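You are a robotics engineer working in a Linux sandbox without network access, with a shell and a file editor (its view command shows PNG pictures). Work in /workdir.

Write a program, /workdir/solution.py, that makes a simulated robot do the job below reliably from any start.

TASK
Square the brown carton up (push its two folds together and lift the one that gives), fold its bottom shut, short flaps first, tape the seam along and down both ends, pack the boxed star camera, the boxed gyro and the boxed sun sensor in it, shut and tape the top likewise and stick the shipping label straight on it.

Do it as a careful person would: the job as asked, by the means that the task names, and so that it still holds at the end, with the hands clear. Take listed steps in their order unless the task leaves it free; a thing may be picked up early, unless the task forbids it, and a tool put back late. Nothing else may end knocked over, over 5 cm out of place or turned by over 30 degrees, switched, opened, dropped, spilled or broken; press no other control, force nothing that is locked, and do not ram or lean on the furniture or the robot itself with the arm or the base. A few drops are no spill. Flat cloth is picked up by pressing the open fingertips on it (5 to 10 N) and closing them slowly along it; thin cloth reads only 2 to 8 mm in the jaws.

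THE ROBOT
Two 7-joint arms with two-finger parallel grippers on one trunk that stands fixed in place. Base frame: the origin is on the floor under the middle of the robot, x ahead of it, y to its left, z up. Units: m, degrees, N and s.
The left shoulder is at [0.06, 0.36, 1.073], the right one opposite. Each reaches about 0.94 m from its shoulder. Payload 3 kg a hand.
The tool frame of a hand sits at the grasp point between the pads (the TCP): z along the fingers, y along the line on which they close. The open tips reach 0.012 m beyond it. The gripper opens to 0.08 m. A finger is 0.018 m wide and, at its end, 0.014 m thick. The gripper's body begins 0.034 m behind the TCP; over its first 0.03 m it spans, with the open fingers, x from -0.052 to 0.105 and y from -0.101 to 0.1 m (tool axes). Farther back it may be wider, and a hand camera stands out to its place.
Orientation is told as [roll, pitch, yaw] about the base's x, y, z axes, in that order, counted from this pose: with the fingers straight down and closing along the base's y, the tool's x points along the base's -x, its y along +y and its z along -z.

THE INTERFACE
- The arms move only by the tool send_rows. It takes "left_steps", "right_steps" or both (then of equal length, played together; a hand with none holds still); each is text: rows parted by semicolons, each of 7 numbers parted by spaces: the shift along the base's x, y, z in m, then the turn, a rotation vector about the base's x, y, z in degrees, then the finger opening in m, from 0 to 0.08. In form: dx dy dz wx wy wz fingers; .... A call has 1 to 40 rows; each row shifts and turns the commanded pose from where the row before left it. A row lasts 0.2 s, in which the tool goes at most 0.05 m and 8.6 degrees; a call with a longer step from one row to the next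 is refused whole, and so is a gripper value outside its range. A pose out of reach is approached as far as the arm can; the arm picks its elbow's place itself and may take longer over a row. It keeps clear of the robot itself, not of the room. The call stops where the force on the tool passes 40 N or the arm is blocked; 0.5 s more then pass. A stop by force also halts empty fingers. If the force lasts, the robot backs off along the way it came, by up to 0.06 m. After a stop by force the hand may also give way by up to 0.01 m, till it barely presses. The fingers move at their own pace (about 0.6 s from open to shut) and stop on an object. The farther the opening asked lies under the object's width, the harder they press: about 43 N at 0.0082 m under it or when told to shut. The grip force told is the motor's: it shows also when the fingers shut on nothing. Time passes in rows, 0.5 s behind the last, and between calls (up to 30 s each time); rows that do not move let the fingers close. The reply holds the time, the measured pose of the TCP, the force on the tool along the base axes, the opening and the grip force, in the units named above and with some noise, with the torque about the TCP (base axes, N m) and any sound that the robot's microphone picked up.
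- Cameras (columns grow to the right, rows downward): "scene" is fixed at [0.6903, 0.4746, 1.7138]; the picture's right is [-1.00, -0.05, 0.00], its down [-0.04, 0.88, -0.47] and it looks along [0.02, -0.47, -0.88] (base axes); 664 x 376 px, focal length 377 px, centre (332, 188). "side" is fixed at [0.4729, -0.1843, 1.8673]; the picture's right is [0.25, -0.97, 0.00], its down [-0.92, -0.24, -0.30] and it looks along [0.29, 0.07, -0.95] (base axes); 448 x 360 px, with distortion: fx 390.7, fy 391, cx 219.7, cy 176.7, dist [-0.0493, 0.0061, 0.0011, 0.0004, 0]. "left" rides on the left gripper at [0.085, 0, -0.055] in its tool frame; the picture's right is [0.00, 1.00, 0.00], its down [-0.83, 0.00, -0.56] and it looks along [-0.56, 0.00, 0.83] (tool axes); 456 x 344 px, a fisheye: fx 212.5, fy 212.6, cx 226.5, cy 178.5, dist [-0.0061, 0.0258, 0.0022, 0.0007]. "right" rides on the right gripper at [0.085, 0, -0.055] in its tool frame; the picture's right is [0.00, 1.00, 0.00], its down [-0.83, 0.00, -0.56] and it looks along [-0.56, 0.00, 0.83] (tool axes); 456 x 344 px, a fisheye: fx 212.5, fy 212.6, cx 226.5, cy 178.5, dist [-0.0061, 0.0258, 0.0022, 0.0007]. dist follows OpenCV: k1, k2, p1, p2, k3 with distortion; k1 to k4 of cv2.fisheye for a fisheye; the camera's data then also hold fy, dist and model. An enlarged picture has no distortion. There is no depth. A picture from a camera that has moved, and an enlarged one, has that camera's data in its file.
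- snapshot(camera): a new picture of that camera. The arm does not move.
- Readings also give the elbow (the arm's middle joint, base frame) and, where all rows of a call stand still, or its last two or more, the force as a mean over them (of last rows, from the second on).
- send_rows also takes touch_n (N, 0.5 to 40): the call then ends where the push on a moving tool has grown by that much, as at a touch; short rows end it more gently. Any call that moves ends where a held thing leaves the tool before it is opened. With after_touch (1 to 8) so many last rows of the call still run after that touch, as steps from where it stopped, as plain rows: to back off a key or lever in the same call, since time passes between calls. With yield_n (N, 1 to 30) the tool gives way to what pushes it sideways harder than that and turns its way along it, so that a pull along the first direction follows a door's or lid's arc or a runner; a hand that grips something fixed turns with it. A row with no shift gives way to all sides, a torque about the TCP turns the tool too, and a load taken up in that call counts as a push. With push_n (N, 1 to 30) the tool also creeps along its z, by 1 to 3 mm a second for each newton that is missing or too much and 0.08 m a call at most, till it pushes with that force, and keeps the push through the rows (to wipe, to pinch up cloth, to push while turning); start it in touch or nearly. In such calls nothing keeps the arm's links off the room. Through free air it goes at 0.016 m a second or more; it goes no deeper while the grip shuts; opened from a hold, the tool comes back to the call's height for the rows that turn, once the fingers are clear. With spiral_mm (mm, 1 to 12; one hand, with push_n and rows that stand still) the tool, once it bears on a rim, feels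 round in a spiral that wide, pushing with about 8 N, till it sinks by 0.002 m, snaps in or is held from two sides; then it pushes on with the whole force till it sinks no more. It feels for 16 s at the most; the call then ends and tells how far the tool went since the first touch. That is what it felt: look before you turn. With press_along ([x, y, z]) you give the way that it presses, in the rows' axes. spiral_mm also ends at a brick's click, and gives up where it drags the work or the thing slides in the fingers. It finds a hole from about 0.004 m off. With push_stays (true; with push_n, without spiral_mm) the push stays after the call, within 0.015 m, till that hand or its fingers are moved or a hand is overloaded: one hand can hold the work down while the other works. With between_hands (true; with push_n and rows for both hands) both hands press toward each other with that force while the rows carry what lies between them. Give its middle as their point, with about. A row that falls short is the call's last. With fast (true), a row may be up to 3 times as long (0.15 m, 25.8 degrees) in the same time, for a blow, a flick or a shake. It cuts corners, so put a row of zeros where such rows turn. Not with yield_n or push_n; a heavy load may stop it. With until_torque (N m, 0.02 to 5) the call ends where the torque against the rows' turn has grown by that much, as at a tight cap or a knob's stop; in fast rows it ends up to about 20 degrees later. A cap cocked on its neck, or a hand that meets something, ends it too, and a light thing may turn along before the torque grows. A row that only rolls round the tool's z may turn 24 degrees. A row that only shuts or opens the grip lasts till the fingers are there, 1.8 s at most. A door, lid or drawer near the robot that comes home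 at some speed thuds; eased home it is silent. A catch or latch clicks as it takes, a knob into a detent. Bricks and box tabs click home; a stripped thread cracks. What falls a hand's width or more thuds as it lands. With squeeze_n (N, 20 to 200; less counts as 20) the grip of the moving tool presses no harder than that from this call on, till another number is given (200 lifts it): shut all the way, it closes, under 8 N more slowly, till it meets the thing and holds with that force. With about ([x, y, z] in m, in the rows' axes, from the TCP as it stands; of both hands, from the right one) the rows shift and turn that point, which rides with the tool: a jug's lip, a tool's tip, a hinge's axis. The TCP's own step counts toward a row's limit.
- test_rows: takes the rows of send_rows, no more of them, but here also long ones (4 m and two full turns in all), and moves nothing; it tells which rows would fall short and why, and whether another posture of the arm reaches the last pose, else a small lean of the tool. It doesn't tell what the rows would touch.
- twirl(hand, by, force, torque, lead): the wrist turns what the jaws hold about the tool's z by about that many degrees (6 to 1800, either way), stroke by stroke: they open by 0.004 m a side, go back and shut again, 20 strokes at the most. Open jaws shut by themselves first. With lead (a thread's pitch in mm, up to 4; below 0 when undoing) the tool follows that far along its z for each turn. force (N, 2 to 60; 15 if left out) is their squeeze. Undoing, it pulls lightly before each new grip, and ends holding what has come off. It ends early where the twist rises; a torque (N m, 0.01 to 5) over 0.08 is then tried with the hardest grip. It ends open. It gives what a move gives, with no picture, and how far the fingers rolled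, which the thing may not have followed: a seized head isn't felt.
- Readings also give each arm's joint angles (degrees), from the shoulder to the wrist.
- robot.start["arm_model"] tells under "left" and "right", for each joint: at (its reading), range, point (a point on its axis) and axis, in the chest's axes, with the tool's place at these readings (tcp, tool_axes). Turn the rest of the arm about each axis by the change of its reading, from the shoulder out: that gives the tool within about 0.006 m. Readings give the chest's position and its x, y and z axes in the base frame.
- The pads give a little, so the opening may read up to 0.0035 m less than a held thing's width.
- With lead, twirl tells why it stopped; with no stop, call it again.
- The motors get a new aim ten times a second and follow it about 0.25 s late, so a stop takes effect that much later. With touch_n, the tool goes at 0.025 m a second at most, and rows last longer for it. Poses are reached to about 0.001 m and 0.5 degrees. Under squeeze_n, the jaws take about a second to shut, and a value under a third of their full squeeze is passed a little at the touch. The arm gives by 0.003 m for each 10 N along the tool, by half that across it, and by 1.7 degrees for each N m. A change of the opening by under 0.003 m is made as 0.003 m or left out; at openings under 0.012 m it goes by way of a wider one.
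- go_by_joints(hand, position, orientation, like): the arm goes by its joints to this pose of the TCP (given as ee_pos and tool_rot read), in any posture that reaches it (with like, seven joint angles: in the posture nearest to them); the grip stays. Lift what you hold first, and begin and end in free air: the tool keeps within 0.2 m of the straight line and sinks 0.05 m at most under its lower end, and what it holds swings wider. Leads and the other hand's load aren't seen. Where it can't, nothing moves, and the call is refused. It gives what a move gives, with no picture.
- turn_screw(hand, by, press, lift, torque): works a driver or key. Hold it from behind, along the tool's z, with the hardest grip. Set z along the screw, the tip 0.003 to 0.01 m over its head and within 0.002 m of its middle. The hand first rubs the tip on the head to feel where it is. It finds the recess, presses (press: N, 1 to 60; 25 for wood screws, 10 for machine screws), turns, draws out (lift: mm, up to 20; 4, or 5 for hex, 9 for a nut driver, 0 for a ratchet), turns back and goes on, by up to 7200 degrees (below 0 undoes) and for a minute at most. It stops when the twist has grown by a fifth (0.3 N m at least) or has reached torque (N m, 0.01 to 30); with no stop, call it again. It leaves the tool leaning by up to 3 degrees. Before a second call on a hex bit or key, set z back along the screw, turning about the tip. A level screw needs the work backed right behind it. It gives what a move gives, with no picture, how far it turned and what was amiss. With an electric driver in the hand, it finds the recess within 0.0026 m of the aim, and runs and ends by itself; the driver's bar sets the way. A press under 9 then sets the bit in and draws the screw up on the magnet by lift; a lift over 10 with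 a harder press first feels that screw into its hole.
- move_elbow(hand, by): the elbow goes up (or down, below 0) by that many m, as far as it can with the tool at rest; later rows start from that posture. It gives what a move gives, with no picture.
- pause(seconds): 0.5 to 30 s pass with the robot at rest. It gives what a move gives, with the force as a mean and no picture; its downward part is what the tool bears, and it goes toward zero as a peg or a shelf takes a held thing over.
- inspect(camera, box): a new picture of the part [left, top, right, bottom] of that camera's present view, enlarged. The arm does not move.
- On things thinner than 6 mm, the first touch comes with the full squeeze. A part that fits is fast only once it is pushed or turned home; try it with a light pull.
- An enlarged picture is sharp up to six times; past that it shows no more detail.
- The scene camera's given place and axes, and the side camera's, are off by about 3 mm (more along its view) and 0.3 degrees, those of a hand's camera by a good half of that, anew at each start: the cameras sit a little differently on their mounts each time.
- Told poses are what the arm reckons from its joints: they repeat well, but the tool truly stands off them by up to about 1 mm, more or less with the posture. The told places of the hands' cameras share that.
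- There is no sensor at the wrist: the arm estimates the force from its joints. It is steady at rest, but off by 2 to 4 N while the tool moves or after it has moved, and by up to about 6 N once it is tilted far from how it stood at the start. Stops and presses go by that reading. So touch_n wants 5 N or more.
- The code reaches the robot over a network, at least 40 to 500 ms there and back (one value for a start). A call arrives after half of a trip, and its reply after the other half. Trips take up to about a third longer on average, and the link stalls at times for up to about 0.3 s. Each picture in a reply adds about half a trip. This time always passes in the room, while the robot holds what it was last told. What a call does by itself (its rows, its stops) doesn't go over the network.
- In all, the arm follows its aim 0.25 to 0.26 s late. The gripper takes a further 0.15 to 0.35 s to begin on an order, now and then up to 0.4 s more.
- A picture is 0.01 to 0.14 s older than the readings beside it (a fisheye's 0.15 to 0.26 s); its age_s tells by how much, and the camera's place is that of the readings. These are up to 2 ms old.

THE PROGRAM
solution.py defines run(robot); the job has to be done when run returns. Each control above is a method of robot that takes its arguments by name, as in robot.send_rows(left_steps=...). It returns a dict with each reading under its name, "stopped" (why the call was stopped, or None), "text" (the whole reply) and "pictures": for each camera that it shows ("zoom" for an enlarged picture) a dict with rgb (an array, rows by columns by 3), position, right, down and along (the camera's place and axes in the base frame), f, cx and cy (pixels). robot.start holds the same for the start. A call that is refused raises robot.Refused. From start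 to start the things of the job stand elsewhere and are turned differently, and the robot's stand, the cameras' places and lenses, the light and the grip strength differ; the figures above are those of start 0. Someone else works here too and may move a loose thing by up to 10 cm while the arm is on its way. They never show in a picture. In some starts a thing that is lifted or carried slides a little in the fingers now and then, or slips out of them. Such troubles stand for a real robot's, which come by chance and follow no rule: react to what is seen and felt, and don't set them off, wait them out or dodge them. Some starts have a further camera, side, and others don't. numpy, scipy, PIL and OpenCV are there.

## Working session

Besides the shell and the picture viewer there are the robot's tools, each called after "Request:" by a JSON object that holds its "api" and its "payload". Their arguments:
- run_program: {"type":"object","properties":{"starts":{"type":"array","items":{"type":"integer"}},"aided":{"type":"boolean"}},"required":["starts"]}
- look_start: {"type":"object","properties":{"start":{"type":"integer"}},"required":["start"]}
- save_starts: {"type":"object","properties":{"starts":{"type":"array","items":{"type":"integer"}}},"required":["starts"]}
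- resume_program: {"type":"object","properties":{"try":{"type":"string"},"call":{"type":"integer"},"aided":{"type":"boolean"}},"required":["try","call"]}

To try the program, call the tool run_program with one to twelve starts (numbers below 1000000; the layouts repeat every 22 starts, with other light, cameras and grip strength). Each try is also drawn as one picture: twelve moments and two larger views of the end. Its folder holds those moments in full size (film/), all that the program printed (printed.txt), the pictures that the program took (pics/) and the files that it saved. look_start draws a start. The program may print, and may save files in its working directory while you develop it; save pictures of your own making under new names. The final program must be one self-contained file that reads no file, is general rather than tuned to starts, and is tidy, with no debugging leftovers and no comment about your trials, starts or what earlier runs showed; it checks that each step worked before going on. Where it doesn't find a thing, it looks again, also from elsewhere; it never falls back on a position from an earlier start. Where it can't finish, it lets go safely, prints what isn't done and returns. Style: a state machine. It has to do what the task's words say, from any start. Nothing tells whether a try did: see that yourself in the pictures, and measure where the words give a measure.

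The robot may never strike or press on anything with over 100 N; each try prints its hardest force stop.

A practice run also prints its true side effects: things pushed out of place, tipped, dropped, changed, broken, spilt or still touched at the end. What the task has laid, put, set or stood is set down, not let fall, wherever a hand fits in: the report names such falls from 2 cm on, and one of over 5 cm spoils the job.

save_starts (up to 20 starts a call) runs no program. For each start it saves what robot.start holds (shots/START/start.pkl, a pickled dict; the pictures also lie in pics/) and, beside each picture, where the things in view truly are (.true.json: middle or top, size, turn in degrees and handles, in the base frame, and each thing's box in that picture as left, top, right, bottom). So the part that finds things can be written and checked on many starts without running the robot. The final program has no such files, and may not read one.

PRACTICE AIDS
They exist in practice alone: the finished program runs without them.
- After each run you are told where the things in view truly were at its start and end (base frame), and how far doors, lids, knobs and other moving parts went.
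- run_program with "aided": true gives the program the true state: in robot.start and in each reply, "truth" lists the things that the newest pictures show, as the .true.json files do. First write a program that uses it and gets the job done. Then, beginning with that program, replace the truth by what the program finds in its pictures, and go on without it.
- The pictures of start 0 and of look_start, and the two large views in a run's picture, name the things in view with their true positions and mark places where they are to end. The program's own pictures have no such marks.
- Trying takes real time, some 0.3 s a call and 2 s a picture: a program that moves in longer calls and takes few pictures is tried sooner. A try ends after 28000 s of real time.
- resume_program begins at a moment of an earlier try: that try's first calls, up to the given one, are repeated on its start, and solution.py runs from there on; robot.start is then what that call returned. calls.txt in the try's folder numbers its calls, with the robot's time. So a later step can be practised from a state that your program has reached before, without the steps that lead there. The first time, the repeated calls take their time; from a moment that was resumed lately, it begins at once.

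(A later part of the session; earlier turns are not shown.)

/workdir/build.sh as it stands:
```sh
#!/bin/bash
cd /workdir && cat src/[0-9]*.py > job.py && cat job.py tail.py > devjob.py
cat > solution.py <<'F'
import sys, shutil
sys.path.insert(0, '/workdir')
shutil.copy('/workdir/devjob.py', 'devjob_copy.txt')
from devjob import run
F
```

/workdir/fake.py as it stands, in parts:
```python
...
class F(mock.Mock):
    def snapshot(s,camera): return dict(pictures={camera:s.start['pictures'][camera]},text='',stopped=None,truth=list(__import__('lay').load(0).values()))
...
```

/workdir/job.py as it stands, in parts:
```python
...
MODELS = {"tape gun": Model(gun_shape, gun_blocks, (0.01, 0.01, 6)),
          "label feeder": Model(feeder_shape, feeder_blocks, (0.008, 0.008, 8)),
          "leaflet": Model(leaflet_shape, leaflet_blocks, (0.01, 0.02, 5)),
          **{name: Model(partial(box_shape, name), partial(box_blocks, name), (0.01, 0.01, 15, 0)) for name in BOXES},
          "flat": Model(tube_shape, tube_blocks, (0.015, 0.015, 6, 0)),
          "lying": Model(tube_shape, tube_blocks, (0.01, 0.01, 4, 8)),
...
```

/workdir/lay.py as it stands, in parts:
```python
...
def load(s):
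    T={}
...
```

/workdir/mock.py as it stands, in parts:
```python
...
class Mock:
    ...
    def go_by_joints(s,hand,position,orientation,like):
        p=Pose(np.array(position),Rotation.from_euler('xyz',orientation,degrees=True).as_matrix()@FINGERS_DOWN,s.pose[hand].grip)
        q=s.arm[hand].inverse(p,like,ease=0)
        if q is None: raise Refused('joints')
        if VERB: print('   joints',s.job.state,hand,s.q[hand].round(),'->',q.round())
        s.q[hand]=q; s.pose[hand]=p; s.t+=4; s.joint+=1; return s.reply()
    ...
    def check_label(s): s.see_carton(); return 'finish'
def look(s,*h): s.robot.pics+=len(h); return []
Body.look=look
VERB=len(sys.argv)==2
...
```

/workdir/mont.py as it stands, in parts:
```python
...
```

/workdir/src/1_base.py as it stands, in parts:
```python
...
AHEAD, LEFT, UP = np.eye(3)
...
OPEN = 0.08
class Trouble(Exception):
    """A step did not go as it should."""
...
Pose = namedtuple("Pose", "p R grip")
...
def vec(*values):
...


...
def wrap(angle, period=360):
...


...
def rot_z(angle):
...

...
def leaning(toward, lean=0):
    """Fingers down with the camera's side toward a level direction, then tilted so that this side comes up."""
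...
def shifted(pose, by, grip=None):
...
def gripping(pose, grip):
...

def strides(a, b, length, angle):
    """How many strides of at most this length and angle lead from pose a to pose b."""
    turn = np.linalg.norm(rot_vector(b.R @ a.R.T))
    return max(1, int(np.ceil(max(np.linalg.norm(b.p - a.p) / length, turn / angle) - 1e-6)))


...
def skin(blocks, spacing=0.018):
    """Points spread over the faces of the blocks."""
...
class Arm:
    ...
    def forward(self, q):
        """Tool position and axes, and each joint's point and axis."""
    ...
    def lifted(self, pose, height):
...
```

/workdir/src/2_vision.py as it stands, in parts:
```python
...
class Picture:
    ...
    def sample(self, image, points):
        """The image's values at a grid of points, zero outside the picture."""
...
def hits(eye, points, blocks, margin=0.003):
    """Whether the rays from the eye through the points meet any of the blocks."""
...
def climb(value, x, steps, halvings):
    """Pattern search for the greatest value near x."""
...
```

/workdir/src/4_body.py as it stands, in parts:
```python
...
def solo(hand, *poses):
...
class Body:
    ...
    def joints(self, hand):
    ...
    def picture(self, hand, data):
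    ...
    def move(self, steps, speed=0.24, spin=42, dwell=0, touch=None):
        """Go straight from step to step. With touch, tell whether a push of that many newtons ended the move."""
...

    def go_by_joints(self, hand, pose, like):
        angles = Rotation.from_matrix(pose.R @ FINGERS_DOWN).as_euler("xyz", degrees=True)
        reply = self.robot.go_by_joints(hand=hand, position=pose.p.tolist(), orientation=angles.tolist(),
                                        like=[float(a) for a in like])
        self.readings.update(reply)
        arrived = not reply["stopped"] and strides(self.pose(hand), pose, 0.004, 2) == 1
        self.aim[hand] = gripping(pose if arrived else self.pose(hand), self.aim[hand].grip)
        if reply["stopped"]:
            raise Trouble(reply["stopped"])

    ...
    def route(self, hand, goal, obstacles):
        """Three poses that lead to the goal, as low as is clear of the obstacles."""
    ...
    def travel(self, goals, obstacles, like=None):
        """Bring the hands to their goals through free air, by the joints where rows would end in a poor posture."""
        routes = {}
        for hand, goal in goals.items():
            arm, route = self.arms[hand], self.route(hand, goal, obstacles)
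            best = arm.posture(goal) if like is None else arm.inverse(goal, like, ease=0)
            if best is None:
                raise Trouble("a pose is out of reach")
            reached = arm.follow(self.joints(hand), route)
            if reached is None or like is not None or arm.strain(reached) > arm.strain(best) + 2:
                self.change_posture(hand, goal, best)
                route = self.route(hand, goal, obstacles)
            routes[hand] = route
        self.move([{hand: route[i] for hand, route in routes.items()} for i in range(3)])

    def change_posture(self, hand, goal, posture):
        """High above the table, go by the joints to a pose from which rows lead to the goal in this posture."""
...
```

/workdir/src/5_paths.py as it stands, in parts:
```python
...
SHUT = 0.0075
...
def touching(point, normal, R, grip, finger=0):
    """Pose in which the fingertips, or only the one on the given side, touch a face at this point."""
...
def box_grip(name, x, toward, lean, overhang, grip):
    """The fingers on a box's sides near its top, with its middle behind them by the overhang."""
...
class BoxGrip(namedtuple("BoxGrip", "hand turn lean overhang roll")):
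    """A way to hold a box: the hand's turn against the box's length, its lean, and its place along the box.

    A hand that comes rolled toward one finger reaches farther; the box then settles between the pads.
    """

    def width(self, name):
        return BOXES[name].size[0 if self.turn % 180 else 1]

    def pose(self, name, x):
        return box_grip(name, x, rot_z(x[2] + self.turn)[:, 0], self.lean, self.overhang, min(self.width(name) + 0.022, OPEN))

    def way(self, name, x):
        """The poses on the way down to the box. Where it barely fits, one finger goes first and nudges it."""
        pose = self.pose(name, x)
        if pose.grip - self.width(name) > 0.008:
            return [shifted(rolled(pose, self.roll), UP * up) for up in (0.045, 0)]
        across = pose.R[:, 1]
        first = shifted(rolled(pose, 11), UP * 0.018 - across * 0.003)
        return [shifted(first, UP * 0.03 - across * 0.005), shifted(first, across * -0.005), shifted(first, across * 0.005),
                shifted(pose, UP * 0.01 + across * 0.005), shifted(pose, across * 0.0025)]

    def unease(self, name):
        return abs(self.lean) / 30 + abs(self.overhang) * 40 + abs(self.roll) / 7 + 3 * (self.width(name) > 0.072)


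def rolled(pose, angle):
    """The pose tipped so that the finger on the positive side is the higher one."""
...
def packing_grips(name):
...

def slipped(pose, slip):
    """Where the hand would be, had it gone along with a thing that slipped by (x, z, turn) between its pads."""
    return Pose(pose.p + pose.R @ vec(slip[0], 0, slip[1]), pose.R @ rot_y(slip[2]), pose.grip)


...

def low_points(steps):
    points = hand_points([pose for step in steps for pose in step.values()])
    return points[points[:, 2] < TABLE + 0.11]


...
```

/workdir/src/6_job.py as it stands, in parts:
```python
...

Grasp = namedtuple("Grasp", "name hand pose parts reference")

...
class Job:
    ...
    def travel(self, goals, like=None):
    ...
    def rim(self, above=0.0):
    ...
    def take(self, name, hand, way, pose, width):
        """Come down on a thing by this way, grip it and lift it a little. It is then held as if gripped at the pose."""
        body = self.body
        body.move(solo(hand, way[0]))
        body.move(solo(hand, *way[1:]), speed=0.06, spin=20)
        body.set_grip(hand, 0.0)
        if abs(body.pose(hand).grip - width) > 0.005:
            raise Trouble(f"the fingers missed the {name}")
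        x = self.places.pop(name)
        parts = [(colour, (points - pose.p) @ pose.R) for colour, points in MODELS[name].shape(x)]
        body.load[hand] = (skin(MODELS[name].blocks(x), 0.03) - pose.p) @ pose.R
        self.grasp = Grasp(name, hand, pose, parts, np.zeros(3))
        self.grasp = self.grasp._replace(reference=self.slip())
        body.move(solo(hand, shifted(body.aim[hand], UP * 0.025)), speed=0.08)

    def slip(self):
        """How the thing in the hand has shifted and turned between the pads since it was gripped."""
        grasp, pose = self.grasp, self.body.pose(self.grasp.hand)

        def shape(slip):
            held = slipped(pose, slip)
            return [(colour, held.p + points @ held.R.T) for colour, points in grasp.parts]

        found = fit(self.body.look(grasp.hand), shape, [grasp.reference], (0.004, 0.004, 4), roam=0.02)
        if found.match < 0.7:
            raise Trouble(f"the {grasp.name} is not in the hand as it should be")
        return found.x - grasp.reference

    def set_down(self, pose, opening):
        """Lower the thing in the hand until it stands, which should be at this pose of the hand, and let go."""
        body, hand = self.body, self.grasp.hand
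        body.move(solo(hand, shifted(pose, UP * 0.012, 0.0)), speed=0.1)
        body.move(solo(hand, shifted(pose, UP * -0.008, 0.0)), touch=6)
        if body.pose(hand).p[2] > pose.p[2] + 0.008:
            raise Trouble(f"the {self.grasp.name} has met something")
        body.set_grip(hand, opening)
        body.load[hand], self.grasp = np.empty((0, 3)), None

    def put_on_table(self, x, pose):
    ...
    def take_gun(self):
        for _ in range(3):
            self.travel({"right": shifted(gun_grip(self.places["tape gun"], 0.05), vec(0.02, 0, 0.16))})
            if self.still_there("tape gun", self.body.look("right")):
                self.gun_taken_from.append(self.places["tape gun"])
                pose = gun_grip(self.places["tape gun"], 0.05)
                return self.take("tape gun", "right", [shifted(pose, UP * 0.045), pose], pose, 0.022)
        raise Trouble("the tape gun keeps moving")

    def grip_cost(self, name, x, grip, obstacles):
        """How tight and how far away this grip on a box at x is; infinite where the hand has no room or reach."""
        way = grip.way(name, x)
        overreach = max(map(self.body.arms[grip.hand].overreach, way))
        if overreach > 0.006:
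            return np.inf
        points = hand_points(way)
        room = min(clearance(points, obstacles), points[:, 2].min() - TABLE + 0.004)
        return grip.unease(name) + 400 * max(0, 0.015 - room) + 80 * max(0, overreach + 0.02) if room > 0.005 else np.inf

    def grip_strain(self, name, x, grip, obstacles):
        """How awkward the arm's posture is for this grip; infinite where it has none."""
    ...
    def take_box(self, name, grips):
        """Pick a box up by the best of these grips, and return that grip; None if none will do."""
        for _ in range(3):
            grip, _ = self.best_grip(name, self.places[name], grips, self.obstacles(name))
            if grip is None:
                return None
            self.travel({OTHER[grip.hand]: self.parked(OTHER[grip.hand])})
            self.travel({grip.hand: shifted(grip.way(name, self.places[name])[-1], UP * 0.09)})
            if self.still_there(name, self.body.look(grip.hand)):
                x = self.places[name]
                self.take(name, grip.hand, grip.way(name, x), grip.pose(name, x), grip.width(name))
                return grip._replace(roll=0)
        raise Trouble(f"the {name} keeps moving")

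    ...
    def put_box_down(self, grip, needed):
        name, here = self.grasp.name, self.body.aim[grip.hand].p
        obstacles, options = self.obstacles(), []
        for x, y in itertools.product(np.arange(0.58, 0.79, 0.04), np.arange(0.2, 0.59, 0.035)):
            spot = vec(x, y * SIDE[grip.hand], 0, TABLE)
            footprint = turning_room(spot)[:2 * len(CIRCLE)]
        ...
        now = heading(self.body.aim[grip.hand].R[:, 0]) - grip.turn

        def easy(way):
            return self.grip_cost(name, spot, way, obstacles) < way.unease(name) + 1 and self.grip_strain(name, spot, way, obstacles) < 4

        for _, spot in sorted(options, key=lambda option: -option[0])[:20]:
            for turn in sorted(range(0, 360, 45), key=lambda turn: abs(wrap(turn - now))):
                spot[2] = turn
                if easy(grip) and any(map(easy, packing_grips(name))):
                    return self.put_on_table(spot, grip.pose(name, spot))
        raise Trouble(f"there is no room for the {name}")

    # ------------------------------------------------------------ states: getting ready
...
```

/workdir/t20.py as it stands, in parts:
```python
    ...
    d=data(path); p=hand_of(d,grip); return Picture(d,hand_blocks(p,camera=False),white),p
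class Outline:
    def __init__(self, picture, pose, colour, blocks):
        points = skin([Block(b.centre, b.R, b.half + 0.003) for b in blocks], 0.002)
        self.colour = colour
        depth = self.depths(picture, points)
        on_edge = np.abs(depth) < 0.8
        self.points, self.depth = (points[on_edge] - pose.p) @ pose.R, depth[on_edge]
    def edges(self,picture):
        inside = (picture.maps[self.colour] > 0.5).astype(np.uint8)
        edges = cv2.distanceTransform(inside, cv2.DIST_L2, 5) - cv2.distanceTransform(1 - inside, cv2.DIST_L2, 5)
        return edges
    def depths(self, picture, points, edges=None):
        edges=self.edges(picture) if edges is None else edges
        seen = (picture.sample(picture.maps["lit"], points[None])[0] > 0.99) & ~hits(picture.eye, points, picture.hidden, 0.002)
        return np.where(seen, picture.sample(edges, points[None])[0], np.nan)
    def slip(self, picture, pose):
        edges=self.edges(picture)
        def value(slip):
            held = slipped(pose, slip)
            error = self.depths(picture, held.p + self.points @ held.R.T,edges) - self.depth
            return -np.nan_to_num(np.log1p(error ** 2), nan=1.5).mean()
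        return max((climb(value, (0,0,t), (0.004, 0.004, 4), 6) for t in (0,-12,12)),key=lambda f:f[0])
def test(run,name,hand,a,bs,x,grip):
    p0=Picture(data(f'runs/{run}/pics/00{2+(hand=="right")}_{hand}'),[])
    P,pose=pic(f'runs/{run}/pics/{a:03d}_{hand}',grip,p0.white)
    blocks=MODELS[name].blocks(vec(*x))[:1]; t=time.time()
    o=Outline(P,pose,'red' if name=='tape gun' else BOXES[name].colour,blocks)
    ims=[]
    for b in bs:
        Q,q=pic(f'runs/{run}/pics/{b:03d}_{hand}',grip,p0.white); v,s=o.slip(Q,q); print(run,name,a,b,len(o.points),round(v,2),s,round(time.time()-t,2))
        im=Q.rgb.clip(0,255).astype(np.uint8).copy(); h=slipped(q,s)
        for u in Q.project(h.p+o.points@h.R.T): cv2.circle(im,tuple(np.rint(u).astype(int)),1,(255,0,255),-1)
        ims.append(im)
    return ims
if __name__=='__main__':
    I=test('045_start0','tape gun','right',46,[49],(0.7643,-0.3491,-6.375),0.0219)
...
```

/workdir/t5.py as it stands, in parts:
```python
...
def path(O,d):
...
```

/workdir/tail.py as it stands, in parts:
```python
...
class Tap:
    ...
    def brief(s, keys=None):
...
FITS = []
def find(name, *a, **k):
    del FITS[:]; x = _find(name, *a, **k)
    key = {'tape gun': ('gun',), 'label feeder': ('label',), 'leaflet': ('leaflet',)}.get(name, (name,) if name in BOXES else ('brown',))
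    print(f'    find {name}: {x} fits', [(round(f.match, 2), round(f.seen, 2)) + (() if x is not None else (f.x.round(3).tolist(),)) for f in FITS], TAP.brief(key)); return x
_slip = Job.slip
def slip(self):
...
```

View /workdir/v/a.png

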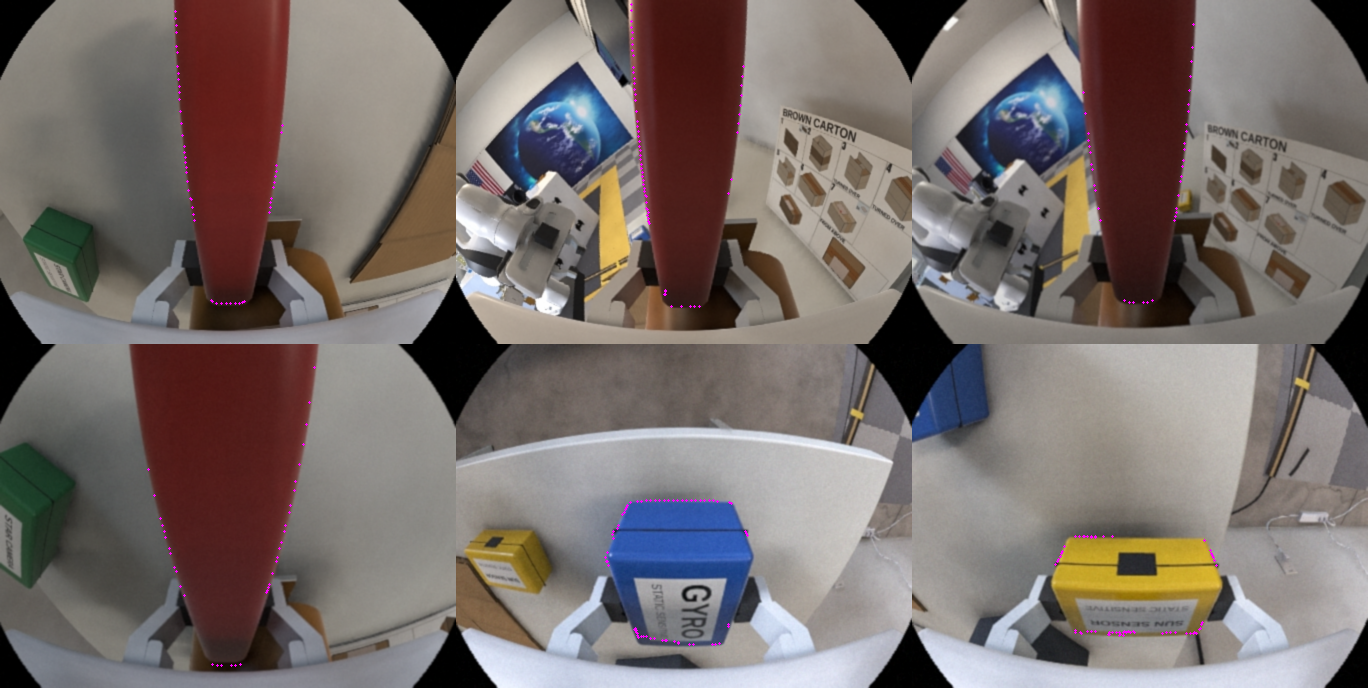

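```bash
cd /workdir && python3 - <<'E'
import re
def sub(f,a,b,n=1):
    s=open(f).read(); assert s.count(a)>=1,(f,a); assert n==0 or s.count(a)==n,(f,a,s.count(a)); open(f,'w').write(s.replace(a,b))
open('src/2_vision.py','a').write('''

class Outline:
    """The edge of a held thing's colour as the hand's camera saw it at the grip, to tell how it has slipped since."""

    def __init__(self, picture, pose, colour, part):
        self.colour = colour
        points = skin([part._replace(half=part.half + 0.003)], 0.0015)
        depths = self.depths(picture, self.edges(picture), points)
        on_edge = np.abs(depths) < 0.8
        self.points, self.gripped = (points[on_edge] - pose.p) @ pose.R, depths[on_edge]
        self.middle = (part.centre - pose.p) @ pose.R

    def edges(self, picture):
        """How many pixels deep each pixel lies in the colour, below zero outside it."""
        inside = (picture.maps[self.colour] > 0.5).astype(np.uint8)
        return cv2.distanceTransform(inside, cv2.DIST_L2, 5) - cv2.distanceTransform(1 - inside, cv2.DIST_L2, 5)

    @staticmethod
    def depths(picture, edges, points):
        lit, depths = (picture.sample(image, points[None])[0] for image in (picture.maps["lit"], edges))
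        return np.where((lit > 0.99) & ~hits(picture.eye, points, picture.hidden, 0.002), depths, np.nan)

    def slip(self, picture, pose):
        """The thing's shift along the tool's x and z and its turn between the pads; None if it is not seen there."""
        edges = self.edges(picture)

        def value(slip):
            held = slipped(pose, slip)
            errors = self.depths(picture, edges, held.p + self.points @ held.R.T) - self.gripped
            return -np.nan_to_num(np.log1p(errors ** 2), nan=1.5).mean() - 0.1 * np.abs(slip / SLIP_STEPS).sum() / 4

        best, slip = max((climb(value, (0, 0, turn), SLIP_STEPS, 6) for turn in (0, -12, 12)), key=lambda found: found[0])
        return slip if best > -2.2 else None
''')
sub('src/2_vision.py','''        self.middle = (part.centre - pose.p) @ pose.R
''','')
sub('src/2_vision.py',"- 0.1 * np.abs(slip / SLIP_STEPS).sum() / 4","- 0.03 * np.abs(slip / self.STEPS).sum()")
sub('src/2_vision.py',"SLIP_STEPS","self.STEPS")
sub('src/2_vision.py','''since."""

    def __init__(self, picture, pose, colour''','''since."""

    STEPS = vec(0.004, 0.004, 4)

    def __init__(self, picture, pose, colour''')
s=open('src/5_paths.py').read()
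i,j=s.index('def slipped('),s.index('def low_points')
piece=s[i:j]; open('src/5_paths.py','w').write(s[:i]+s[j:])
sub('src/1_base.py','def strides(',piece+'def strides(')
sub('src/5_paths.py','''        return box_grip(name, x, rot_z(x[2] + self.turn)[:, 0], self.lean, self.overhang, min(self.width(name) + 0.022, OPEN))''',
'''        toward, opening = rot_z(x[2] + self.turn)[:, 0], min(self.width(name) + 0.022, OPEN)
        return rolled(box_grip(name, x, toward, self.lean, self.overhang, opening), self.roll)''')
sub('src/5_paths.py',"[shifted(rolled(pose, self.roll), UP * up) for up in (0.045, 0)]","[shifted(pose, UP * 0.045), pose]")
sub('src/5_paths.py',"    A hand that comes rolled toward one finger reaches farther; the box then settles between the pads.\n","    A hand that is rolled toward one finger reaches farther.\n")
J='src/6_job.py'
sub(J,'"name hand pose parts reference"','"name hand outline"')
sub(J,'''        x = self.places.pop(name)
        parts = [(colour, (points - pose.p) @ pose.R) for colour, points in MODELS[name].shape(x)]
        body.load[hand] = (skin(MODELS[name].blocks(x), 0.03) - pose.p) @ pose.R
        self.grasp = Grasp(name, hand, pose, parts, np.zeros(3))
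        self.grasp = self.grasp._replace(reference=self.slip())
''','''        x = self.places.pop(name)
        blocks, colour = MODELS[name].blocks(x), MODELS[name].shape(x)[0][0]
        body.load[hand] = (skin(blocks, 0.03) - pose.p) @ pose.R
        self.grasp = Grasp(name, hand, Outline(*body.look(hand), body.pose(hand), colour, blocks[0]))
''')
s=open(J).read(); i,j=s.index('        grasp, pose = self.grasp, self.body.pose'),s.index('    def set_down')
open(J,'w').write(s[:i]+'''        name, hand, outline = self.grasp
        slip = outline.slip(*self.body.look(hand), self.body.pose(hand))
        if slip is None:
            raise Trouble(f"the {name} is not in the hand as it should be")
        return slip

'''+s[j:])
sub(J,"return grip._replace(roll=0)","return grip")
sub(J,"pose.p[2] + 0.008:","pose.p[2] + 0.009:")
sub(J,"shifted(pose, UP * 0.012, 0.0)), speed=0.1)","shifted(pose, UP * 0.014, 0.0)), speed=0.1)")
B='src/4_body.py'
sub(B,'''        self.move([{hand: route[i] for hand, route in routes.items()} for i in range(3)])
''','''        self.move([{hand: route[i] for hand, route in routes.items()} for i in range(3)])
        self.aim.update({hand: gripping(self.pose(hand), goal.grip) for hand, goal in goals.items()})
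''')
sub('tail.py',"""    del FITS[:]
    try: x = _slip(self)
    finally: print('    slip', self.grasp.name, FITS[-1] if FITS else None, TAP.brief((self.grasp.name,)))
""","""    x = None
    try: x = _slip(self)
    finally: print('    slip', self.grasp.name, x, TAP.brief((self.grasp.name,)))
""")
sub('mock.py',"""        if VERB: print('   joints'""","""        path=np.array([s.arm[hand].forward(a)[0] for a in np.linspace(s.q[hand],q,20)]); d=path[-1]-path[0]; u=((path-path[0])@d/(d@d+1e-9)).clip(0,1)
        dev=np.linalg.norm(path-path[0]-np.outer(u,d),axis=1).max(); sink=min(path[0,2],path[-1,2])-path[:,2].min()
        if dev>0.15 or sink>0.035: print('   joints?',s.job.state,hand,s.q[hand].round(),'->',q.round(),round(dev,3),round(sink,3),'low',path[:,2].min().round(3))
        if VERB: print('   joints'""")
sub('mock.py',"def look(s,*h): s.robot.pics+=len(h); return []","def look(s,*h): s.robot.pics+=len(h); return [None]*len(h)\njob.Outline=lambda *a: None\njob.taped_shares=lambda *a: [1,1,1]")
E
./build.sh; cat mall.sh; bash mall.sh 2>&1 | cut -c1-210
```

```text
./build.sh; (python3 mock.py 0 1 2 3 4 5 6 7 8 9 10 > m1.txt 2>&1 &  python3 mock.py 11 12 13 14 15 16 17 18 19 20 21 > m2.txt 2>&1; wait); cat m1.txt m2.txt | cut -c1-330
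   joints? tape right [-20.  32.  19.  87.  88.  72.  92.] -> [-48.  47.  62.  88.  62.  53.  96.] 0.04 0.038 low 1.122
   joints? tape right [-20.  37.  20.  89.  88.  72.  85.] -> [-46.  53.  60.  90.  61.  52.  90.] 0.038 0.035 low 1.051
0 last finish y 0.02 -0.03 0.02 t 653 cpu 7 gyro:l0 (0.58 0.38 0) sun :l0 (0.70 0.48 270) tape:r0 (0.77 -0.38 0) tape:r0 (0.77 -0.38 0) gyro:l28 sun :l28 star:r12 tape:r0 (0.76 -0.35 -7) {'take_label': 4}
   joints? tape right [-15.  31.  18.  88.  91.  70.  91.] -> [-45.  47.  63.  89.  63.  50.  96.] 0.045 0.042 low 1.117
   joints? tape right [-17.  36.  19.  89.  91.  70.  84.] -> [-44.  53.  61.  90.  62.  49.  89.] 0.042 0.04 low 1.046
1 last finish y 0.02 0.0 0.02 t 619 cpu 6 tape:r0 (0.71 -0.36 0) tape:r0 (0.71 -0.36 0) gyro:l28 sun :l28 star:r12 tape:r0 (0.70 -0.21 4) {'pack': 6, 'take_label': 1}
2 last finish y 0.02 -0.04 0.02 t 629 cpu 6 star:r-10 (0.66 -0.45 45) tape:r0 (0.80 -0.32 0) tape:r0 (0.80 -0.32 0) gyro:l28 sun :l28 star:r12 tape:r0 (0.76 -0.26 8) {'tape': -7, 'take_label': 4}
   joints? tape right [-19.  32.  22.  88.  88.  69.  91.] -> [-45.  47.  63.  89.  63.  50.  96.] 0.037 0.035 low 1.124
3 last finish y 0.02 0.0 0.02 t 643 cpu 6 star:r0 (0.66 -0.45 225) tape:r0 (0.80 -0.32 0) tape:r0 (0.80 -0.32 0) gyro:l28 sun :l28 star:r12 tape:r0 (0.81 -0.23 2) {'take_label': 2}
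   joints? tape right [-18.  31.  17.  87.  89.  73.  92.] -> [-48.  47.  62.  88.  62.  53.  96.] 0.044 0.042 low 1.118
   joints? tape right [-19.  37.  18.  89.  89.  73.  85.] -> [-47.  53.  60.  90.  61.  52.  90.] 0.042 0.039 low 1.047
4 last finish y 0.02 -0.03 0.02 t 630 cpu 6 gyro:l0R (0.58 0.55 135) tape:r0 (0.71 -0.36 0) tape:r0 (0.71 -0.36 0) gyro:l28 sun :l28 star:r12 tape:r0 (0.71 -0.31 8) {'take_label': 1}
   joints? tape right [-14.  31.  10.  87.  91.  77.  92.] -> [-49.  47.  62.  88.  61.  55.  97.] 0.054 0.051 low 1.108
5 last finish y 0.02 -0.05 0.02 t 664 cpu 7 gyro:l0R (0.58 0.48 135) sun :l10 (0.74 0.55 225) tape:r0 (0.80 -0.38 0) tape:r0 (0.80 -0.38 0) gyro:l28 sun :l28 star:r12 tape:r0 (0.72 -0.36 6) {'tape': 5, 'take_la
   joints? tape right [-12.  30.  11.  87.  92.  74.  92.] -> [-47.  47.  63.  89.  62.  52.  96.] 0.054 0.052 low 1.108
   joints? tape right [ -5.  22.  -6.  89.   2.  69. -11.] -> [-19.  22.  13. 109.  94.  78.  78.] 0.049 0.036 low 1.034
   joints? tape right [-13.  36.  12.  89.  92.  74.  85.] -> [-46.  53.  60.  90.  62.  51.  89.] 0.052 0.049 low 1.037
6 last finish y 0.02 -0.02 0.02 t 659 cpu 7 sun :l40 (0.62 0.48 45) tape:r0 (0.80 -0.46 0) tape:r0 (0.80 -0.46 0) gyro:l28 sun :l28 star:r12 tape:r0 (0.75 -0.25 5) {'take_label': 1}
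7 last finish y 0.02 -0.03 0.02 t 639 cpu 7 gyro:l-10L (0.70 0.45 225) tape:r0 (0.80 -0.32 0) tape:r0 (0.80 -0.32 0) gyro:l28 sun :l28 star:r12 tape:r0 (0.80 -0.24 27) {'take_label': 0}
8 last finish y 0.02 -0.03 0.02 t 638 cpu 7 sun :l0 (0.74 0.55 0) tape:r0 (0.80 -0.32 0) tape:r0 (0.80 -0.32 0) gyro:l28 sun :l28 star:r12 tape:r0 (0.74 -0.25 16) {'take_label': 0}
   joints? tape right [-9. 30. 13. 88. 94. 69. 91.] -> [-43.  47.  64.  89.  64.  47.  95.] 0.054 0.052 low 1.108
   joints? tape right [ -6.  23.  -7.  88.   3.  70. -13.] -> [-19.  22.  13. 109.  94.  78.  78.] 0.048 0.036 low 1.034
   joints? tape right [-10.  36.  14.  89.  94.  69.  84.] -> [-42.  53.  62.  90.  64.  46.  88.] 0.053 0.049 low 1.036
9 last finish y 0.02 0.03 0.02 t 686 cpu 8 gyro:l0 (0.66 0.41 180) sun :l-20 (0.66 0.55 180) tape:r0 (0.80 -0.48 0) star:r0 (0.58 -0.41 0) tape:r0 (0.80 -0.48 0) gyro:l28 sun :l28 star:r12 tape:r0 (0.70 -0.21 0
   joints? tape right [-18.  32.  23.  88.  89.  68.  91.] -> [-45.  47.  63.  89.  63.  49.  95.] 0.038 0.035 low 1.124
10 last finish y 0.02 0.01 0.02 t 633 cpu 6 star:r0 (0.78 -0.55 45) tape:r0 (0.80 -0.32 0) tape:r0 (0.80 -0.32 0) gyro:l28 sun :l28 star:r12 tape:r0 (0.78 -0.21 5) {'square_up': 8, 'take_label': 0}
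11 last finish y 0.02 -0.02 0.02 t 657 cpu 7 gyro:l0R (0.66 0.41 0) sun :l40 (0.66 0.55 270) tape:r0 (0.80 -0.32 0) tape:r0 (0.80 -0.32 0) gyro:l28 sun :l28 star:r12 tape:r0 (0.75 -0.25 5) {'take_label': 1}
12 last finish y 0.02 -0.03 0.02 t 645 cpu 7 gyro:l0 (0.74 0.38 0) tape:r0 (0.80 -0.32 0) tape:r0 (0.80 -0.32 0) gyro:l28 sun :l28 star:r12 tape:r0 (0.73 -0.26 5) {'take_label': 3}
13 last finish y 0.02 -0.03 0.02 t 652 cpu 7 gyro:l0R (0.70 0.45 0) sun :l0 (0.58 0.55 225) tape:r0 (0.80 -0.32 0) tape:r0 (0.80 -0.32 0) gyro:l28 sun :l28 star:r12 tape:r0 (0.78 -0.27 12) {'take_label': 0}
   joints? tape right [-13.  31.  10.  87.  92.  75.  92.] -> [-48.  47.  62.  88.  62.  53.  96.] 0.054 0.052 low 1.108
   joints? tape right [-2. 20. -4. 91.  1. 69. -6.] -> [-19.  22.  13. 109.  94.  78.  78.] 0.052 0.036 low 1.034
   joints? tape right [-14.  36.  12.  89.  92.  75.  85.] -> [-47.  53.  60.  90.  61.  52.  90.] 0.052 0.049 low 1.037
14 last finish y -0.05 -0.03 -0.05 t 663 cpu 8 gyro:l-10 (0.58 0.31 180) sun :r-20 (0.62 -0.52 180) tape:r0 (0.80 -0.40 0) tape:r0 (0.80 -0.40 0) gyro:l28 sun :r28 star:r12 tape:r0 (0.76 -0.34 -10) {'take_label
   joints? tape right [-13.  31.  10.  87.  92.  75.  92.] -> [-48.  47.  62.  89.  62.  53.  96.] 0.054 0.052 low 1.108
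15 last finish y 0.02 -0.03 0.02 t 638 cpu 7 gyro:l0 (0.58 0.38 135) sun :l20 (0.66 0.48 225) tape:r0 (0.84 -0.34 -12) gyro:l28 sun :l28 star:r12 tape:r0 (0.84 -0.34 -12) {'take_label': 2}
   joints? tape right [-20.  32.  22.  87.  88.  69.  91.] -> [-46.  47.  63.  89.  62.  51.  96.] 0.037 0.035 low 1.125
16 last finish y 0.02 -0.01 0.02 t 652 cpu 7 gyro:l0 (0.70 0.48 0) star:r0 (0.78 -0.55 225) tape:r0 (0.80 -0.32 0) tape:r0 (0.80 -0.32 0) gyro:l28 sun :l28 star:r12 tape:r0 (0.75 -0.24 10) {'take_label': 1}
   joints? make_room right [ 5. 11.  5. 99. -1. 69. 11.] -> [ -61.   28.   71.  121.  -30.   15. -184.] 0.062 0.06 low 1.01
   joints? make_room right [ -60.   26.   70.  121.  -25.   14. -188.] -> [ -3. -15.  -3. 143. -56.  30. -96.] 0.083 0.082 low 0.988
   joints? tape right [-13.  31.  10.  87.  92.  75.  92.] -> [-48.  47.  62.  89.  62.  53.  96.] 0.054 0.052 low 1.108
   joints? tape right [-5. 21. -5. 90.  2. 69. -0.] -> [-19.  22.  13. 109.  94.  78.  78.] 0.049 0.036 low 1.034
   joints? tape right [-14.  36.  12.  89.  92.  75.  85.] -> [-47.  53.  60.  90.  61.  52.  90.] 0.052 0.049 low 1.037
17 last finish y 0.02 -0.03 0.02 t 658 cpu 7 gyro:r40L (0.58 -0.45 45) sun :l0 (0.78 0.34 270) tape:r0 (0.87 -0.46 -10) gyro:r28 sun :l28 star:r12 tape:r0 (0.87 -0.46 -10) {'take_label': 1}
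18 last finish y 0.02 -0.03 0.02 t 619 cpu 6 tape:r0 (0.80 -0.32 0) tape:r0 (0.80 -0.32 0) gyro:l28 sun :l28 star:r12 tape:r0 (0.74 -0.27 4) {'pack': 7, 'take_label': 0}
make_room: there is no room for the sun sensor
19 last make_room y 0.02 -0.03 0.02 t 32 cpu 1 gyro:l0 (0.70 0.41 0) sun :l0R {}
   joints? make_room left [ -24.   11.   32.  123.  -18.    8. -168.] -> [-18.   0. -18. 124.  47.  60.  73.] 0.056 0.036 low 1.034
   joints? tape right [-18.  32.  23.  88.  89.  68.  91.] -> [-45.  47.  63.  89.  63.  49.  95.] 0.037 0.035 low 1.124
20 last finish y 0.02 0.01 0.02 t 657 cpu 7 gyro:l40 (0.58 0.58 135) tape:r0 (0.80 -0.32 0) tape:r0 (0.80 -0.32 0) gyro:l28 sun :l28 star:r12 tape:r0 (0.77 -0.21 12) {'take_label': 1}
21 last finish y 0.02 -0.02 0.02 t 654 cpu 6 sun :l40 (0.58 0.48 225) tape:r0 (0.80 -0.32 0) tape:r0 (0.80 -0.32 0) gyro:l28 sun :l28 star:r12 tape:r0 (0.80 -0.23 20) {'take_label': 0}
```

```bash
cd /workdir && cat > ed.py <<'E'
def sub(f,a,b,n=1):
    f={'1':'src/1_base.py','2':'src/2_vision.py','3':'src/3_things.py','4':'src/4_body.py','5':'src/5_paths.py','6':'src/6_job.py'}.get(f,f)
    s=open(f).read(); assert s.count(a)>=1,(f,a); assert n==0 or s.count(a)==n,(f,a,s.count(a)); open(f,'w').write(s.replace(a,b))
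def between(f,a,b,new):
    f={'1':'src/1_base.py','2':'src/2_vision.py','3':'src/3_things.py','4':'src/4_body.py','5':'src/5_paths.py','6':'src/6_job.py'}.get(f,f)
    s=open(f).read(); assert s.count(a)==1,(a,s.count(a)); i=s.index(a); j=s.index(b,i+1); open(f,'w').write(s[:i]+new+s[j:])
E
python3 - <<'E'
from ed import *
sub('4','''    def go_by_joints(self, hand, pose, like):
        angles''','''    def go_by_joints(self, hand, pose, like, splits=2):
        """Go to the pose in a posture like this one, by way of a raised middle where the tool would dip."""
        arm = self.arms[hand]
        postures = np.linspace(self.joints(hand), like, 13)
        heights = [arm.forward(q)[0][2] for q in postures]
        level = min(heights[0], heights[-1])
        if splits and min(heights) < level - 0.03:
            self.go_by_joints(hand, arm.lifted(Pose(*arm.forward(postures[6])[:2], 0), level), postures[6], splits - 1)
            return self.go_by_joints(hand, pose, like, splits - 1)
        angles''')
between('6','''        def easy(way):''','''        raise Trouble(f"there is no room for the {name}")''','''        def easy(way):
            return (self.grip_cost(name, spot, way, obstacles) < way.unease(name) + leeway
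                    and self.grip_strain(name, spot, way, obstacles) < 3 + leeway)

        for leeway, (_, spot) in itertools.product((1, 5), sorted(options, key=lambda option: -option[0])[:20]):
            for turn in sorted(range(0, 360, 45), key=lambda turn: abs(wrap(turn - now))):
                spot[2] = turn
                if easy(grip) and any(map(easy, packing_grips(name))):
                    return self.put_on_table(spot, grip.pose(name, spot))
''')
E
./build.sh; python3 mock.py 17 19 20 5| cut -c1-250
cat > cfg.py <<'E'
RESUME='045_start1/state_67.pkl'
WATCH=('tape',)
def hook(job):
    if job.state!='tape': return True
    body=job.body; top,M=job.rim(SHUT); across,seam=M[:,0],M[:,1]
    def on_seam(up,along=0.075,g=0.04,off=0): return touching(top + seam * along + across*off+ UP * up, UP, leaning(seam, -30), g)
    job.travel({'left':on_seam(0.12)})
    body.look('right')
    for al,g in ((0.075,0.04),(0.075,0.03),(0.075,0.07)):
        body.move(solo('left',on_seam(0.06,al,g)))
        for up in (0.012,0.004,0,-0.006,-0.010):
            body.move(solo('left',on_seam(up,al,g)),speed=0.04); print('   ',al,g,up,TAP.brief())
        for cam,box in (('right',[100,20,380,260]),):
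            TAP.inspect(camera=cam,box=box); TAP.snapshot(camera='right')
        body.move(solo('left',on_seam(0.06,al,g)),speed=0.08)
    return True
E
```

```text
   joints? make_room right [ -60.   26.   70.  121.  -25.   14. -188.] -> [ -35.   -3.   39.  130.  -21.   29. -158.] 0.038 0.038 low 1.032
17 last finish y 0.02 -0.03 0.02 t 678 cpu 7 gyro:r40L (0.58 -0.45 45) sun :l0 (0.78 0.34 270) tape:r0 (0.87 -0.46 -10) gyro:r28 sun :l28 star:r12 tape:r0 (0.87 -0.46 -10) {'take_label': 1}
19 last finish y 0.02 -0.03 0.02 t 685 cpu 8 gyro:l0 (0.70 0.41 0) sun :l0R (0.78 0.55 90) star:r-30 (0.78 -0.58 0) tape:r0 (0.74 -0.40 0) tape:r0 (0.74 -0.40 0) gyro:l28 sun :l28 star:r12 tape:r0 (0.74 -0.36 -4) {'make_room': 8, 'take_label': 0}
20 last finish y 0.02 0.01 0.02 t 669 cpu 7 gyro:l40 (0.58 0.58 135) tape:r0 (0.80 -0.32 0) tape:r0 (0.80 -0.32 0) gyro:l28 sun :l28 star:r12 tape:r0 (0.77 -0.21 12) {'take_label': 1}
5 last finish y 0.02 -0.05 0.02 t 672 cpu 8 gyro:l0R (0.58 0.48 135) sun :l10 (0.74 0.55 225) tape:r0 (0.80 -0.38 0) tape:r0 (0.80 -0.38 0) gyro:l28 sun :l28 star:r12 tape:r0 (0.72 -0.36 6) {'tape': 5, 'take_label': 2}
```

Request:
{"api": "resume_program", "payload": {"try": "045_start1", "call": 67, "aided": true}}

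```text
start 1: the program ran to its end; ended at 161 s after 29 calls; force stops 0; side effects: none; picture: runs/046_start1/film.png
truly, at the start (base frame, m): brown carton middle [0.725, 0.125, 0.742], turned -103.0 degrees; boxed star camera middle [0.732, -0.48, 0.761], turned -41.0 degrees; brown carton inside top [0.681, 0.136, 0.818], turned -103.0 degrees; boxed gyro middle [0.604, 0.357, 0.76], turned 165.0 degrees; boxed sun sensor middle [0.915, 0.281, 0.756], turned 58.0 degrees; shipping label middle [0.782, 0.42, 0.815], turned -92.0 degrees; red tape gun middle [0.697, -0.212, 0.769], turned 4.0 degrees; brown carton back wall middle [0.69, -0.021, 0.751], turned to 178.0 degrees (shut 90.0, open 0.0); brown carton back bottom flap middle [0.603, 0.0, 0.751], turned to 0.0 degrees (shut 90.0, open 0.0); brown carton back top flap middle [0.776, -0.041, 0.751], turned to 0.0 degrees (shut 90.0, open 0.0); brown carton left bottom flap middle [0.65, 0.179, 0.748], turned to 0.0 degrees (shut 90.0, open 0.0); brown carton front bottom flap middle [0.638, 0.146, 0.742], turned to 0.0 degrees (shut 90.0, open 0.0); brown carton front top flap middle [0.811, 0.105, 0.742], turned to 0.0 degrees (shut 90.0, open 0.0); brown carton left wall middle [0.733, 0.159, 0.748], turned to 2.0 degrees (shut 90.0, open 0.0); brown carton left top flap middle [0.815, 0.14, 0.748], turned to 0.0 degrees (shut 90.0, open 0.0); leaflet middle [1.026, -0.022, 0.873], turned -82.0 degrees
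truly, at the end (base frame, m): brown carton middle [0.618, -0.081, 0.866], turned -15.0 degrees; boxed star camera middle [0.732, -0.48, 0.761], turned -41.0 degrees; brown carton inside top [0.638, -0.006, 0.911], turned -15.0 degrees; boxed gyro middle [0.604, 0.357, 0.76], turned 165.0 degrees; boxed sun sensor middle [0.915, 0.281, 0.756], turned 58.0 degrees; shipping label middle [0.782, 0.42, 0.815], turned -92.0 degrees; brown carton left bottom flap middle [0.569, 0.01, 0.913], turned to 89.6 degrees (shut 90.0, open 0.0); brown carton back bottom flap middle [0.656, 0.037, 0.941], turned to 52.2 degrees (shut 90.0, open 0.0); brown carton front bottom flap middle [0.626, -0.051, 0.94], turned to 52.5 degrees (shut 90.0, open 0.0); brown carton left wall middle [0.533, 0.022, 0.866], turned to 87.4 degrees (shut 90.0, open 0.0); brown carton back wall middle [0.664, 0.066, 0.866], turned to 92.6 degrees (shut 90.0, open 0.0); brown carton right bottom flap middle [0.713, -0.025, 0.912], turned to 92.6 degrees (shut 90.0, open 0.0); brown carton left top flap middle [0.533, 0.022, 0.782], turned to 0.0 degrees (shut 90.0, open 0.0); brown carton right wall middle [0.749, -0.036, 0.866], turned to 87.4 degrees (shut 90.0, open 0.0); brown carton back top flap middle [0.664, 0.066, 0.778], turned to 0.7 degrees (shut 90.0, open 0.0); brown carton front top flap middle [0.618, -0.08, 0.778], turned to 1.1 degrees (shut 90.0, open 0.0)
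truly, parts that move: brown carton back wall turns from 90 (shut) to 0 (open) degrees: 178 at the start, 46.6 to 178 on the way, 92.6 at the end; brown carton back bottom flap turns from 90 (shut) to 0 (open) degrees: 0 at the start, 0 to 90.3 on the way, 52.2 at the end; brown carton back top flap turns from 90 (shut) to 0 (open) degrees: 0 at the start, -0.1 to 3.2 on the way, 0.7 at the end; brown carton left bottom flap turns from 90 (shut) to 0 (open) degrees: 0 at the start, 0 to 153.5 on the way, 89.6 at the end; brown carton front bottom flap turns from 90 (shut) to 0 (open) degrees: 0 at the start, -1.2 to 90.3 on the way, 52.5 at the end; brown carton front top flap turns from 90 (shut) to 0 (open) degrees: 0 at the start, 0 to 3.3 on the way, 1.1 at the end; brown carton left wall turns from 90 (shut) to 0 (open) degrees: 2 at the start, 2 to 133.4 on the way, 87.4 at the end; brown carton left top flap turns from 90 (shut) to 0 (open) degrees: 0 at the start, 0 to 0 on the way, 0 at the end
last state tape t=161
```

```bash
cd /workdir && cut -c1-220 runs/046_start1/log.txt | sed 's/q\[[^]]*\]//g; s/truth: brown carton//; s/[lr]t=[-0-9.]*//g; s/hook:[0-9]* send//'; ls runs/046_start1/pics/*zoom.png; python3 mont.py v/a.png 3 0.7 runs/046_start1/pics/*zoom.png
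```

```text
STATE tape call 67 t=132 wall=0
 [68 135s] travel:1139 send | L [0.5727 0.0345 1.0549] F[1 0 0] g0.0396 
 [69 135s] _run_module_as_main:203 snap right
 [70 136s] _run_module_as_main:203 send | L [0.5724 0.033 0.9959] F[ 2 -1 -3] g0.0396 
 [71 138s] _run_module_as_main:203 send | L [0.5729 0.0327 0.9504] F[2 1 4] g0.0396 
    0.075 0.04 0.012  [0.621, -0.075, 0.866] y-16.0 t90 lb=89.7 bb=68.2 lw=87.4 fb=76.0 rb=92.6  bt=0.5 ft=2.7
 [72 139s] _run_module_as_main:203 send | L [0.5732 0.0326 0.9434] F[2 0 4] g0.0393 
    0.075 0.04 0.004  [0.621, -0.074, 0.866] y-16.0 t90 lb=89.7 lw=87.4 bb=76.3 fb=81.4 rb=92.6  bt=0.6 ft=2.6
 [73 140s] _run_module_as_main:203 send | L [0.5728 0.0323 0.9395] F[5 0 7] g0.0393 
    0.075 0.04 0  [0.621, -0.074, 0.867] y-16.0 t90 lb=89.6 lw=87.4 bb=81.2 fb=84.5 rb=92.6  bt=0.7 ft=2.4
 [74 141s] _run_module_as_main:203 send | L [0.5728 0.0325 0.934 ] F[ 1 -1 8] g0.039 
    0.075 0.04 -0.006  [0.621, -0.074, 0.866] y-16.0 t90 lb=89.7 lw=87.4 bb=88.2 fb=89.0 rb=92.6  bt=1.2 ft=2.0
 [75 142s] _run_module_as_main:203 send | L [0.573 0.0322 0.9324] F[ 1 -1 14] g0.039 
    0.075 0.04 -0.01  [0.621, -0.074, 0.866] y-16.0 t90 lb=90.2 lw=87.4 bb=90.3 fb=90.3 rb=92.6  bt=1.1 ft=2.0
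 [76 142s] _run_module_as_main:203 insp right
 [77 142s] _run_module_as_main:203 snap right
 [78 144s] _run_module_as_main:203 send | L [0.5726 0.0341 0.9962] F[ 0 -2 -2] g0.0396 
 [79 145s] _run_module_as_main:203 send | L [0.5721 0.0331 0.9963] F[ 0 -1 -3] g0.0294 
 [80 147s] _run_module_as_main:203 send | L [0.5725 0.0331 0.9512] F[0 3 8] g0.0294 
    0.075 0.03 0.012  [0.619, -0.081, 0.866] y-15.0 t90 lb=90.0 bb=65.2 lw=87.4 fb=75.5 rb=92.6  bt=-0.1 ft=3.3
 [81 148s] _run_module_as_main:203 send | L [0.5722 0.0323 0.9457] F[-2 -1 10] g0.03 
    0.075 0.03 0.004  [0.62, -0.08, 0.866] y-15.0 t90 lb=89.8 bb=72.5 lw=87.4 fb=79.8 rb=92.6  bt=1.2 ft=2.0
 [82 148s] _run_module_as_main:203 send | L [0.5719 0.0317 0.9417] F[ 0 -1 11] g0.0306 
    0.075 0.03 0  [0.62, -0.079, 0.866] y-15.0 t90 lb=89.7 lw=87.4 bb=77.7 fb=82.8 rb=92.6  bt=1.8 ft=1.5
 [83 149s] _run_module_as_main:203 send | L [0.5719 0.0318 0.9388] F[-1 -1 18] g0.0303 
    0.075 0.03 -0.006  [0.62, -0.078, 0.866] y-15.0 t90 lb=89.6 lw=87.4 bb=81.2 fb=85.2 rb=92.6  bt=2.2 ft=1.1
 [84 150s] _run_module_as_main:203 send | L [0.5725 0.0321 0.9324] F[-2 -1 13] g0.0306 
    0.075 0.03 -0.01  [0.621, -0.077, 0.866] y-15.0 t90 lb=90.1 lw=87.4 bb=90.2 fb=90.3 rb=92.6  bt=3.2 ft=0.1
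 [85 150s] _run_module_as_main:203 insp right
 [86 150s] _run_module_as_main:203 snap right
 [87 152s] _run_module_as_main:203 send | L [0.573 0.0334 0.9955] F[ 2 0 -2] g0.0294 
 [88 153s] _run_module_as_main:203 send | L [0.5729 0.0333 0.9958] F[ 1 -1 -2] g0.0696 
 [89 155s] _run_module_as_main:203 send | L [0.5725 0.0331 0.9488] F[0 0 2] g0.0696 
    0.075 0.07 0.012  [0.62, -0.088, 0.866] y-13.0 t90 lb=90.1 bb=52.2 lw=87.4 fb=77.7 rb=92.6  bt=0.9 ft=1.8
 [90 156s] _run_module_as_main:203 send | L [0.5724 0.0339 0.9409] F[2 0 3] g0.0693 
    0.075 0.07 0.004  [0.62, -0.089, 0.866] y-12.0 t90 lb=90.0 bb=52.2 lw=87.4 fb=83.7 rb=92.6  bt=0.9 ft=1.8
 [91 157s] _run_module_as_main:203 send | L [0.5725 0.0333 0.9393] F[ 1 -1 9] g0.0699 
    0.075 0.07 0  [0.619, -0.09, 0.866] y-12.0 t90 lb=90.0 bb=52.8 lw=87.4 fb=84.9 rb=92.6  bt=0.2 ft=2.5
 [92 158s] _run_module_as_main:203 send | L [0.5724 0.0333 0.9367] F[ 0 0 15] g0.0693 
    0.075 0.07 -0.006  [0.619, -0.09, 0.866] y-12.0 t90 lb=89.6 bb=63.3 lw=87.4 fb=87.1 rb=92.6  bt=0.2 ft=2.5
 [93 158s] _run_module_as_main:203 send | L [0.5723 0.0325 0.9352] F[ 0 0 19] g0.069 
    0.075 0.07 -0.01  [0.619, -0.09, 0.866] y-12.0 t90 lb=89.7 bb=71.2 lw=87.4 fb=88.4 rb=92.6  bt=0.2 ft=2.5
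 [94 158s] _run_module_as_main:203 insp right
 [95 158s] _run_module_as_main:203 snap right
 [96 161s] _run_module_as_main:203 send | L [0.572 0.033 0.9963] F[ 2 -1 -2] g0.0696 
runs/046_start1/pics/096_zoom.png
runs/046_start1/pics/106_zoom.png
runs/046_start1/pics/116_zoom.png
```

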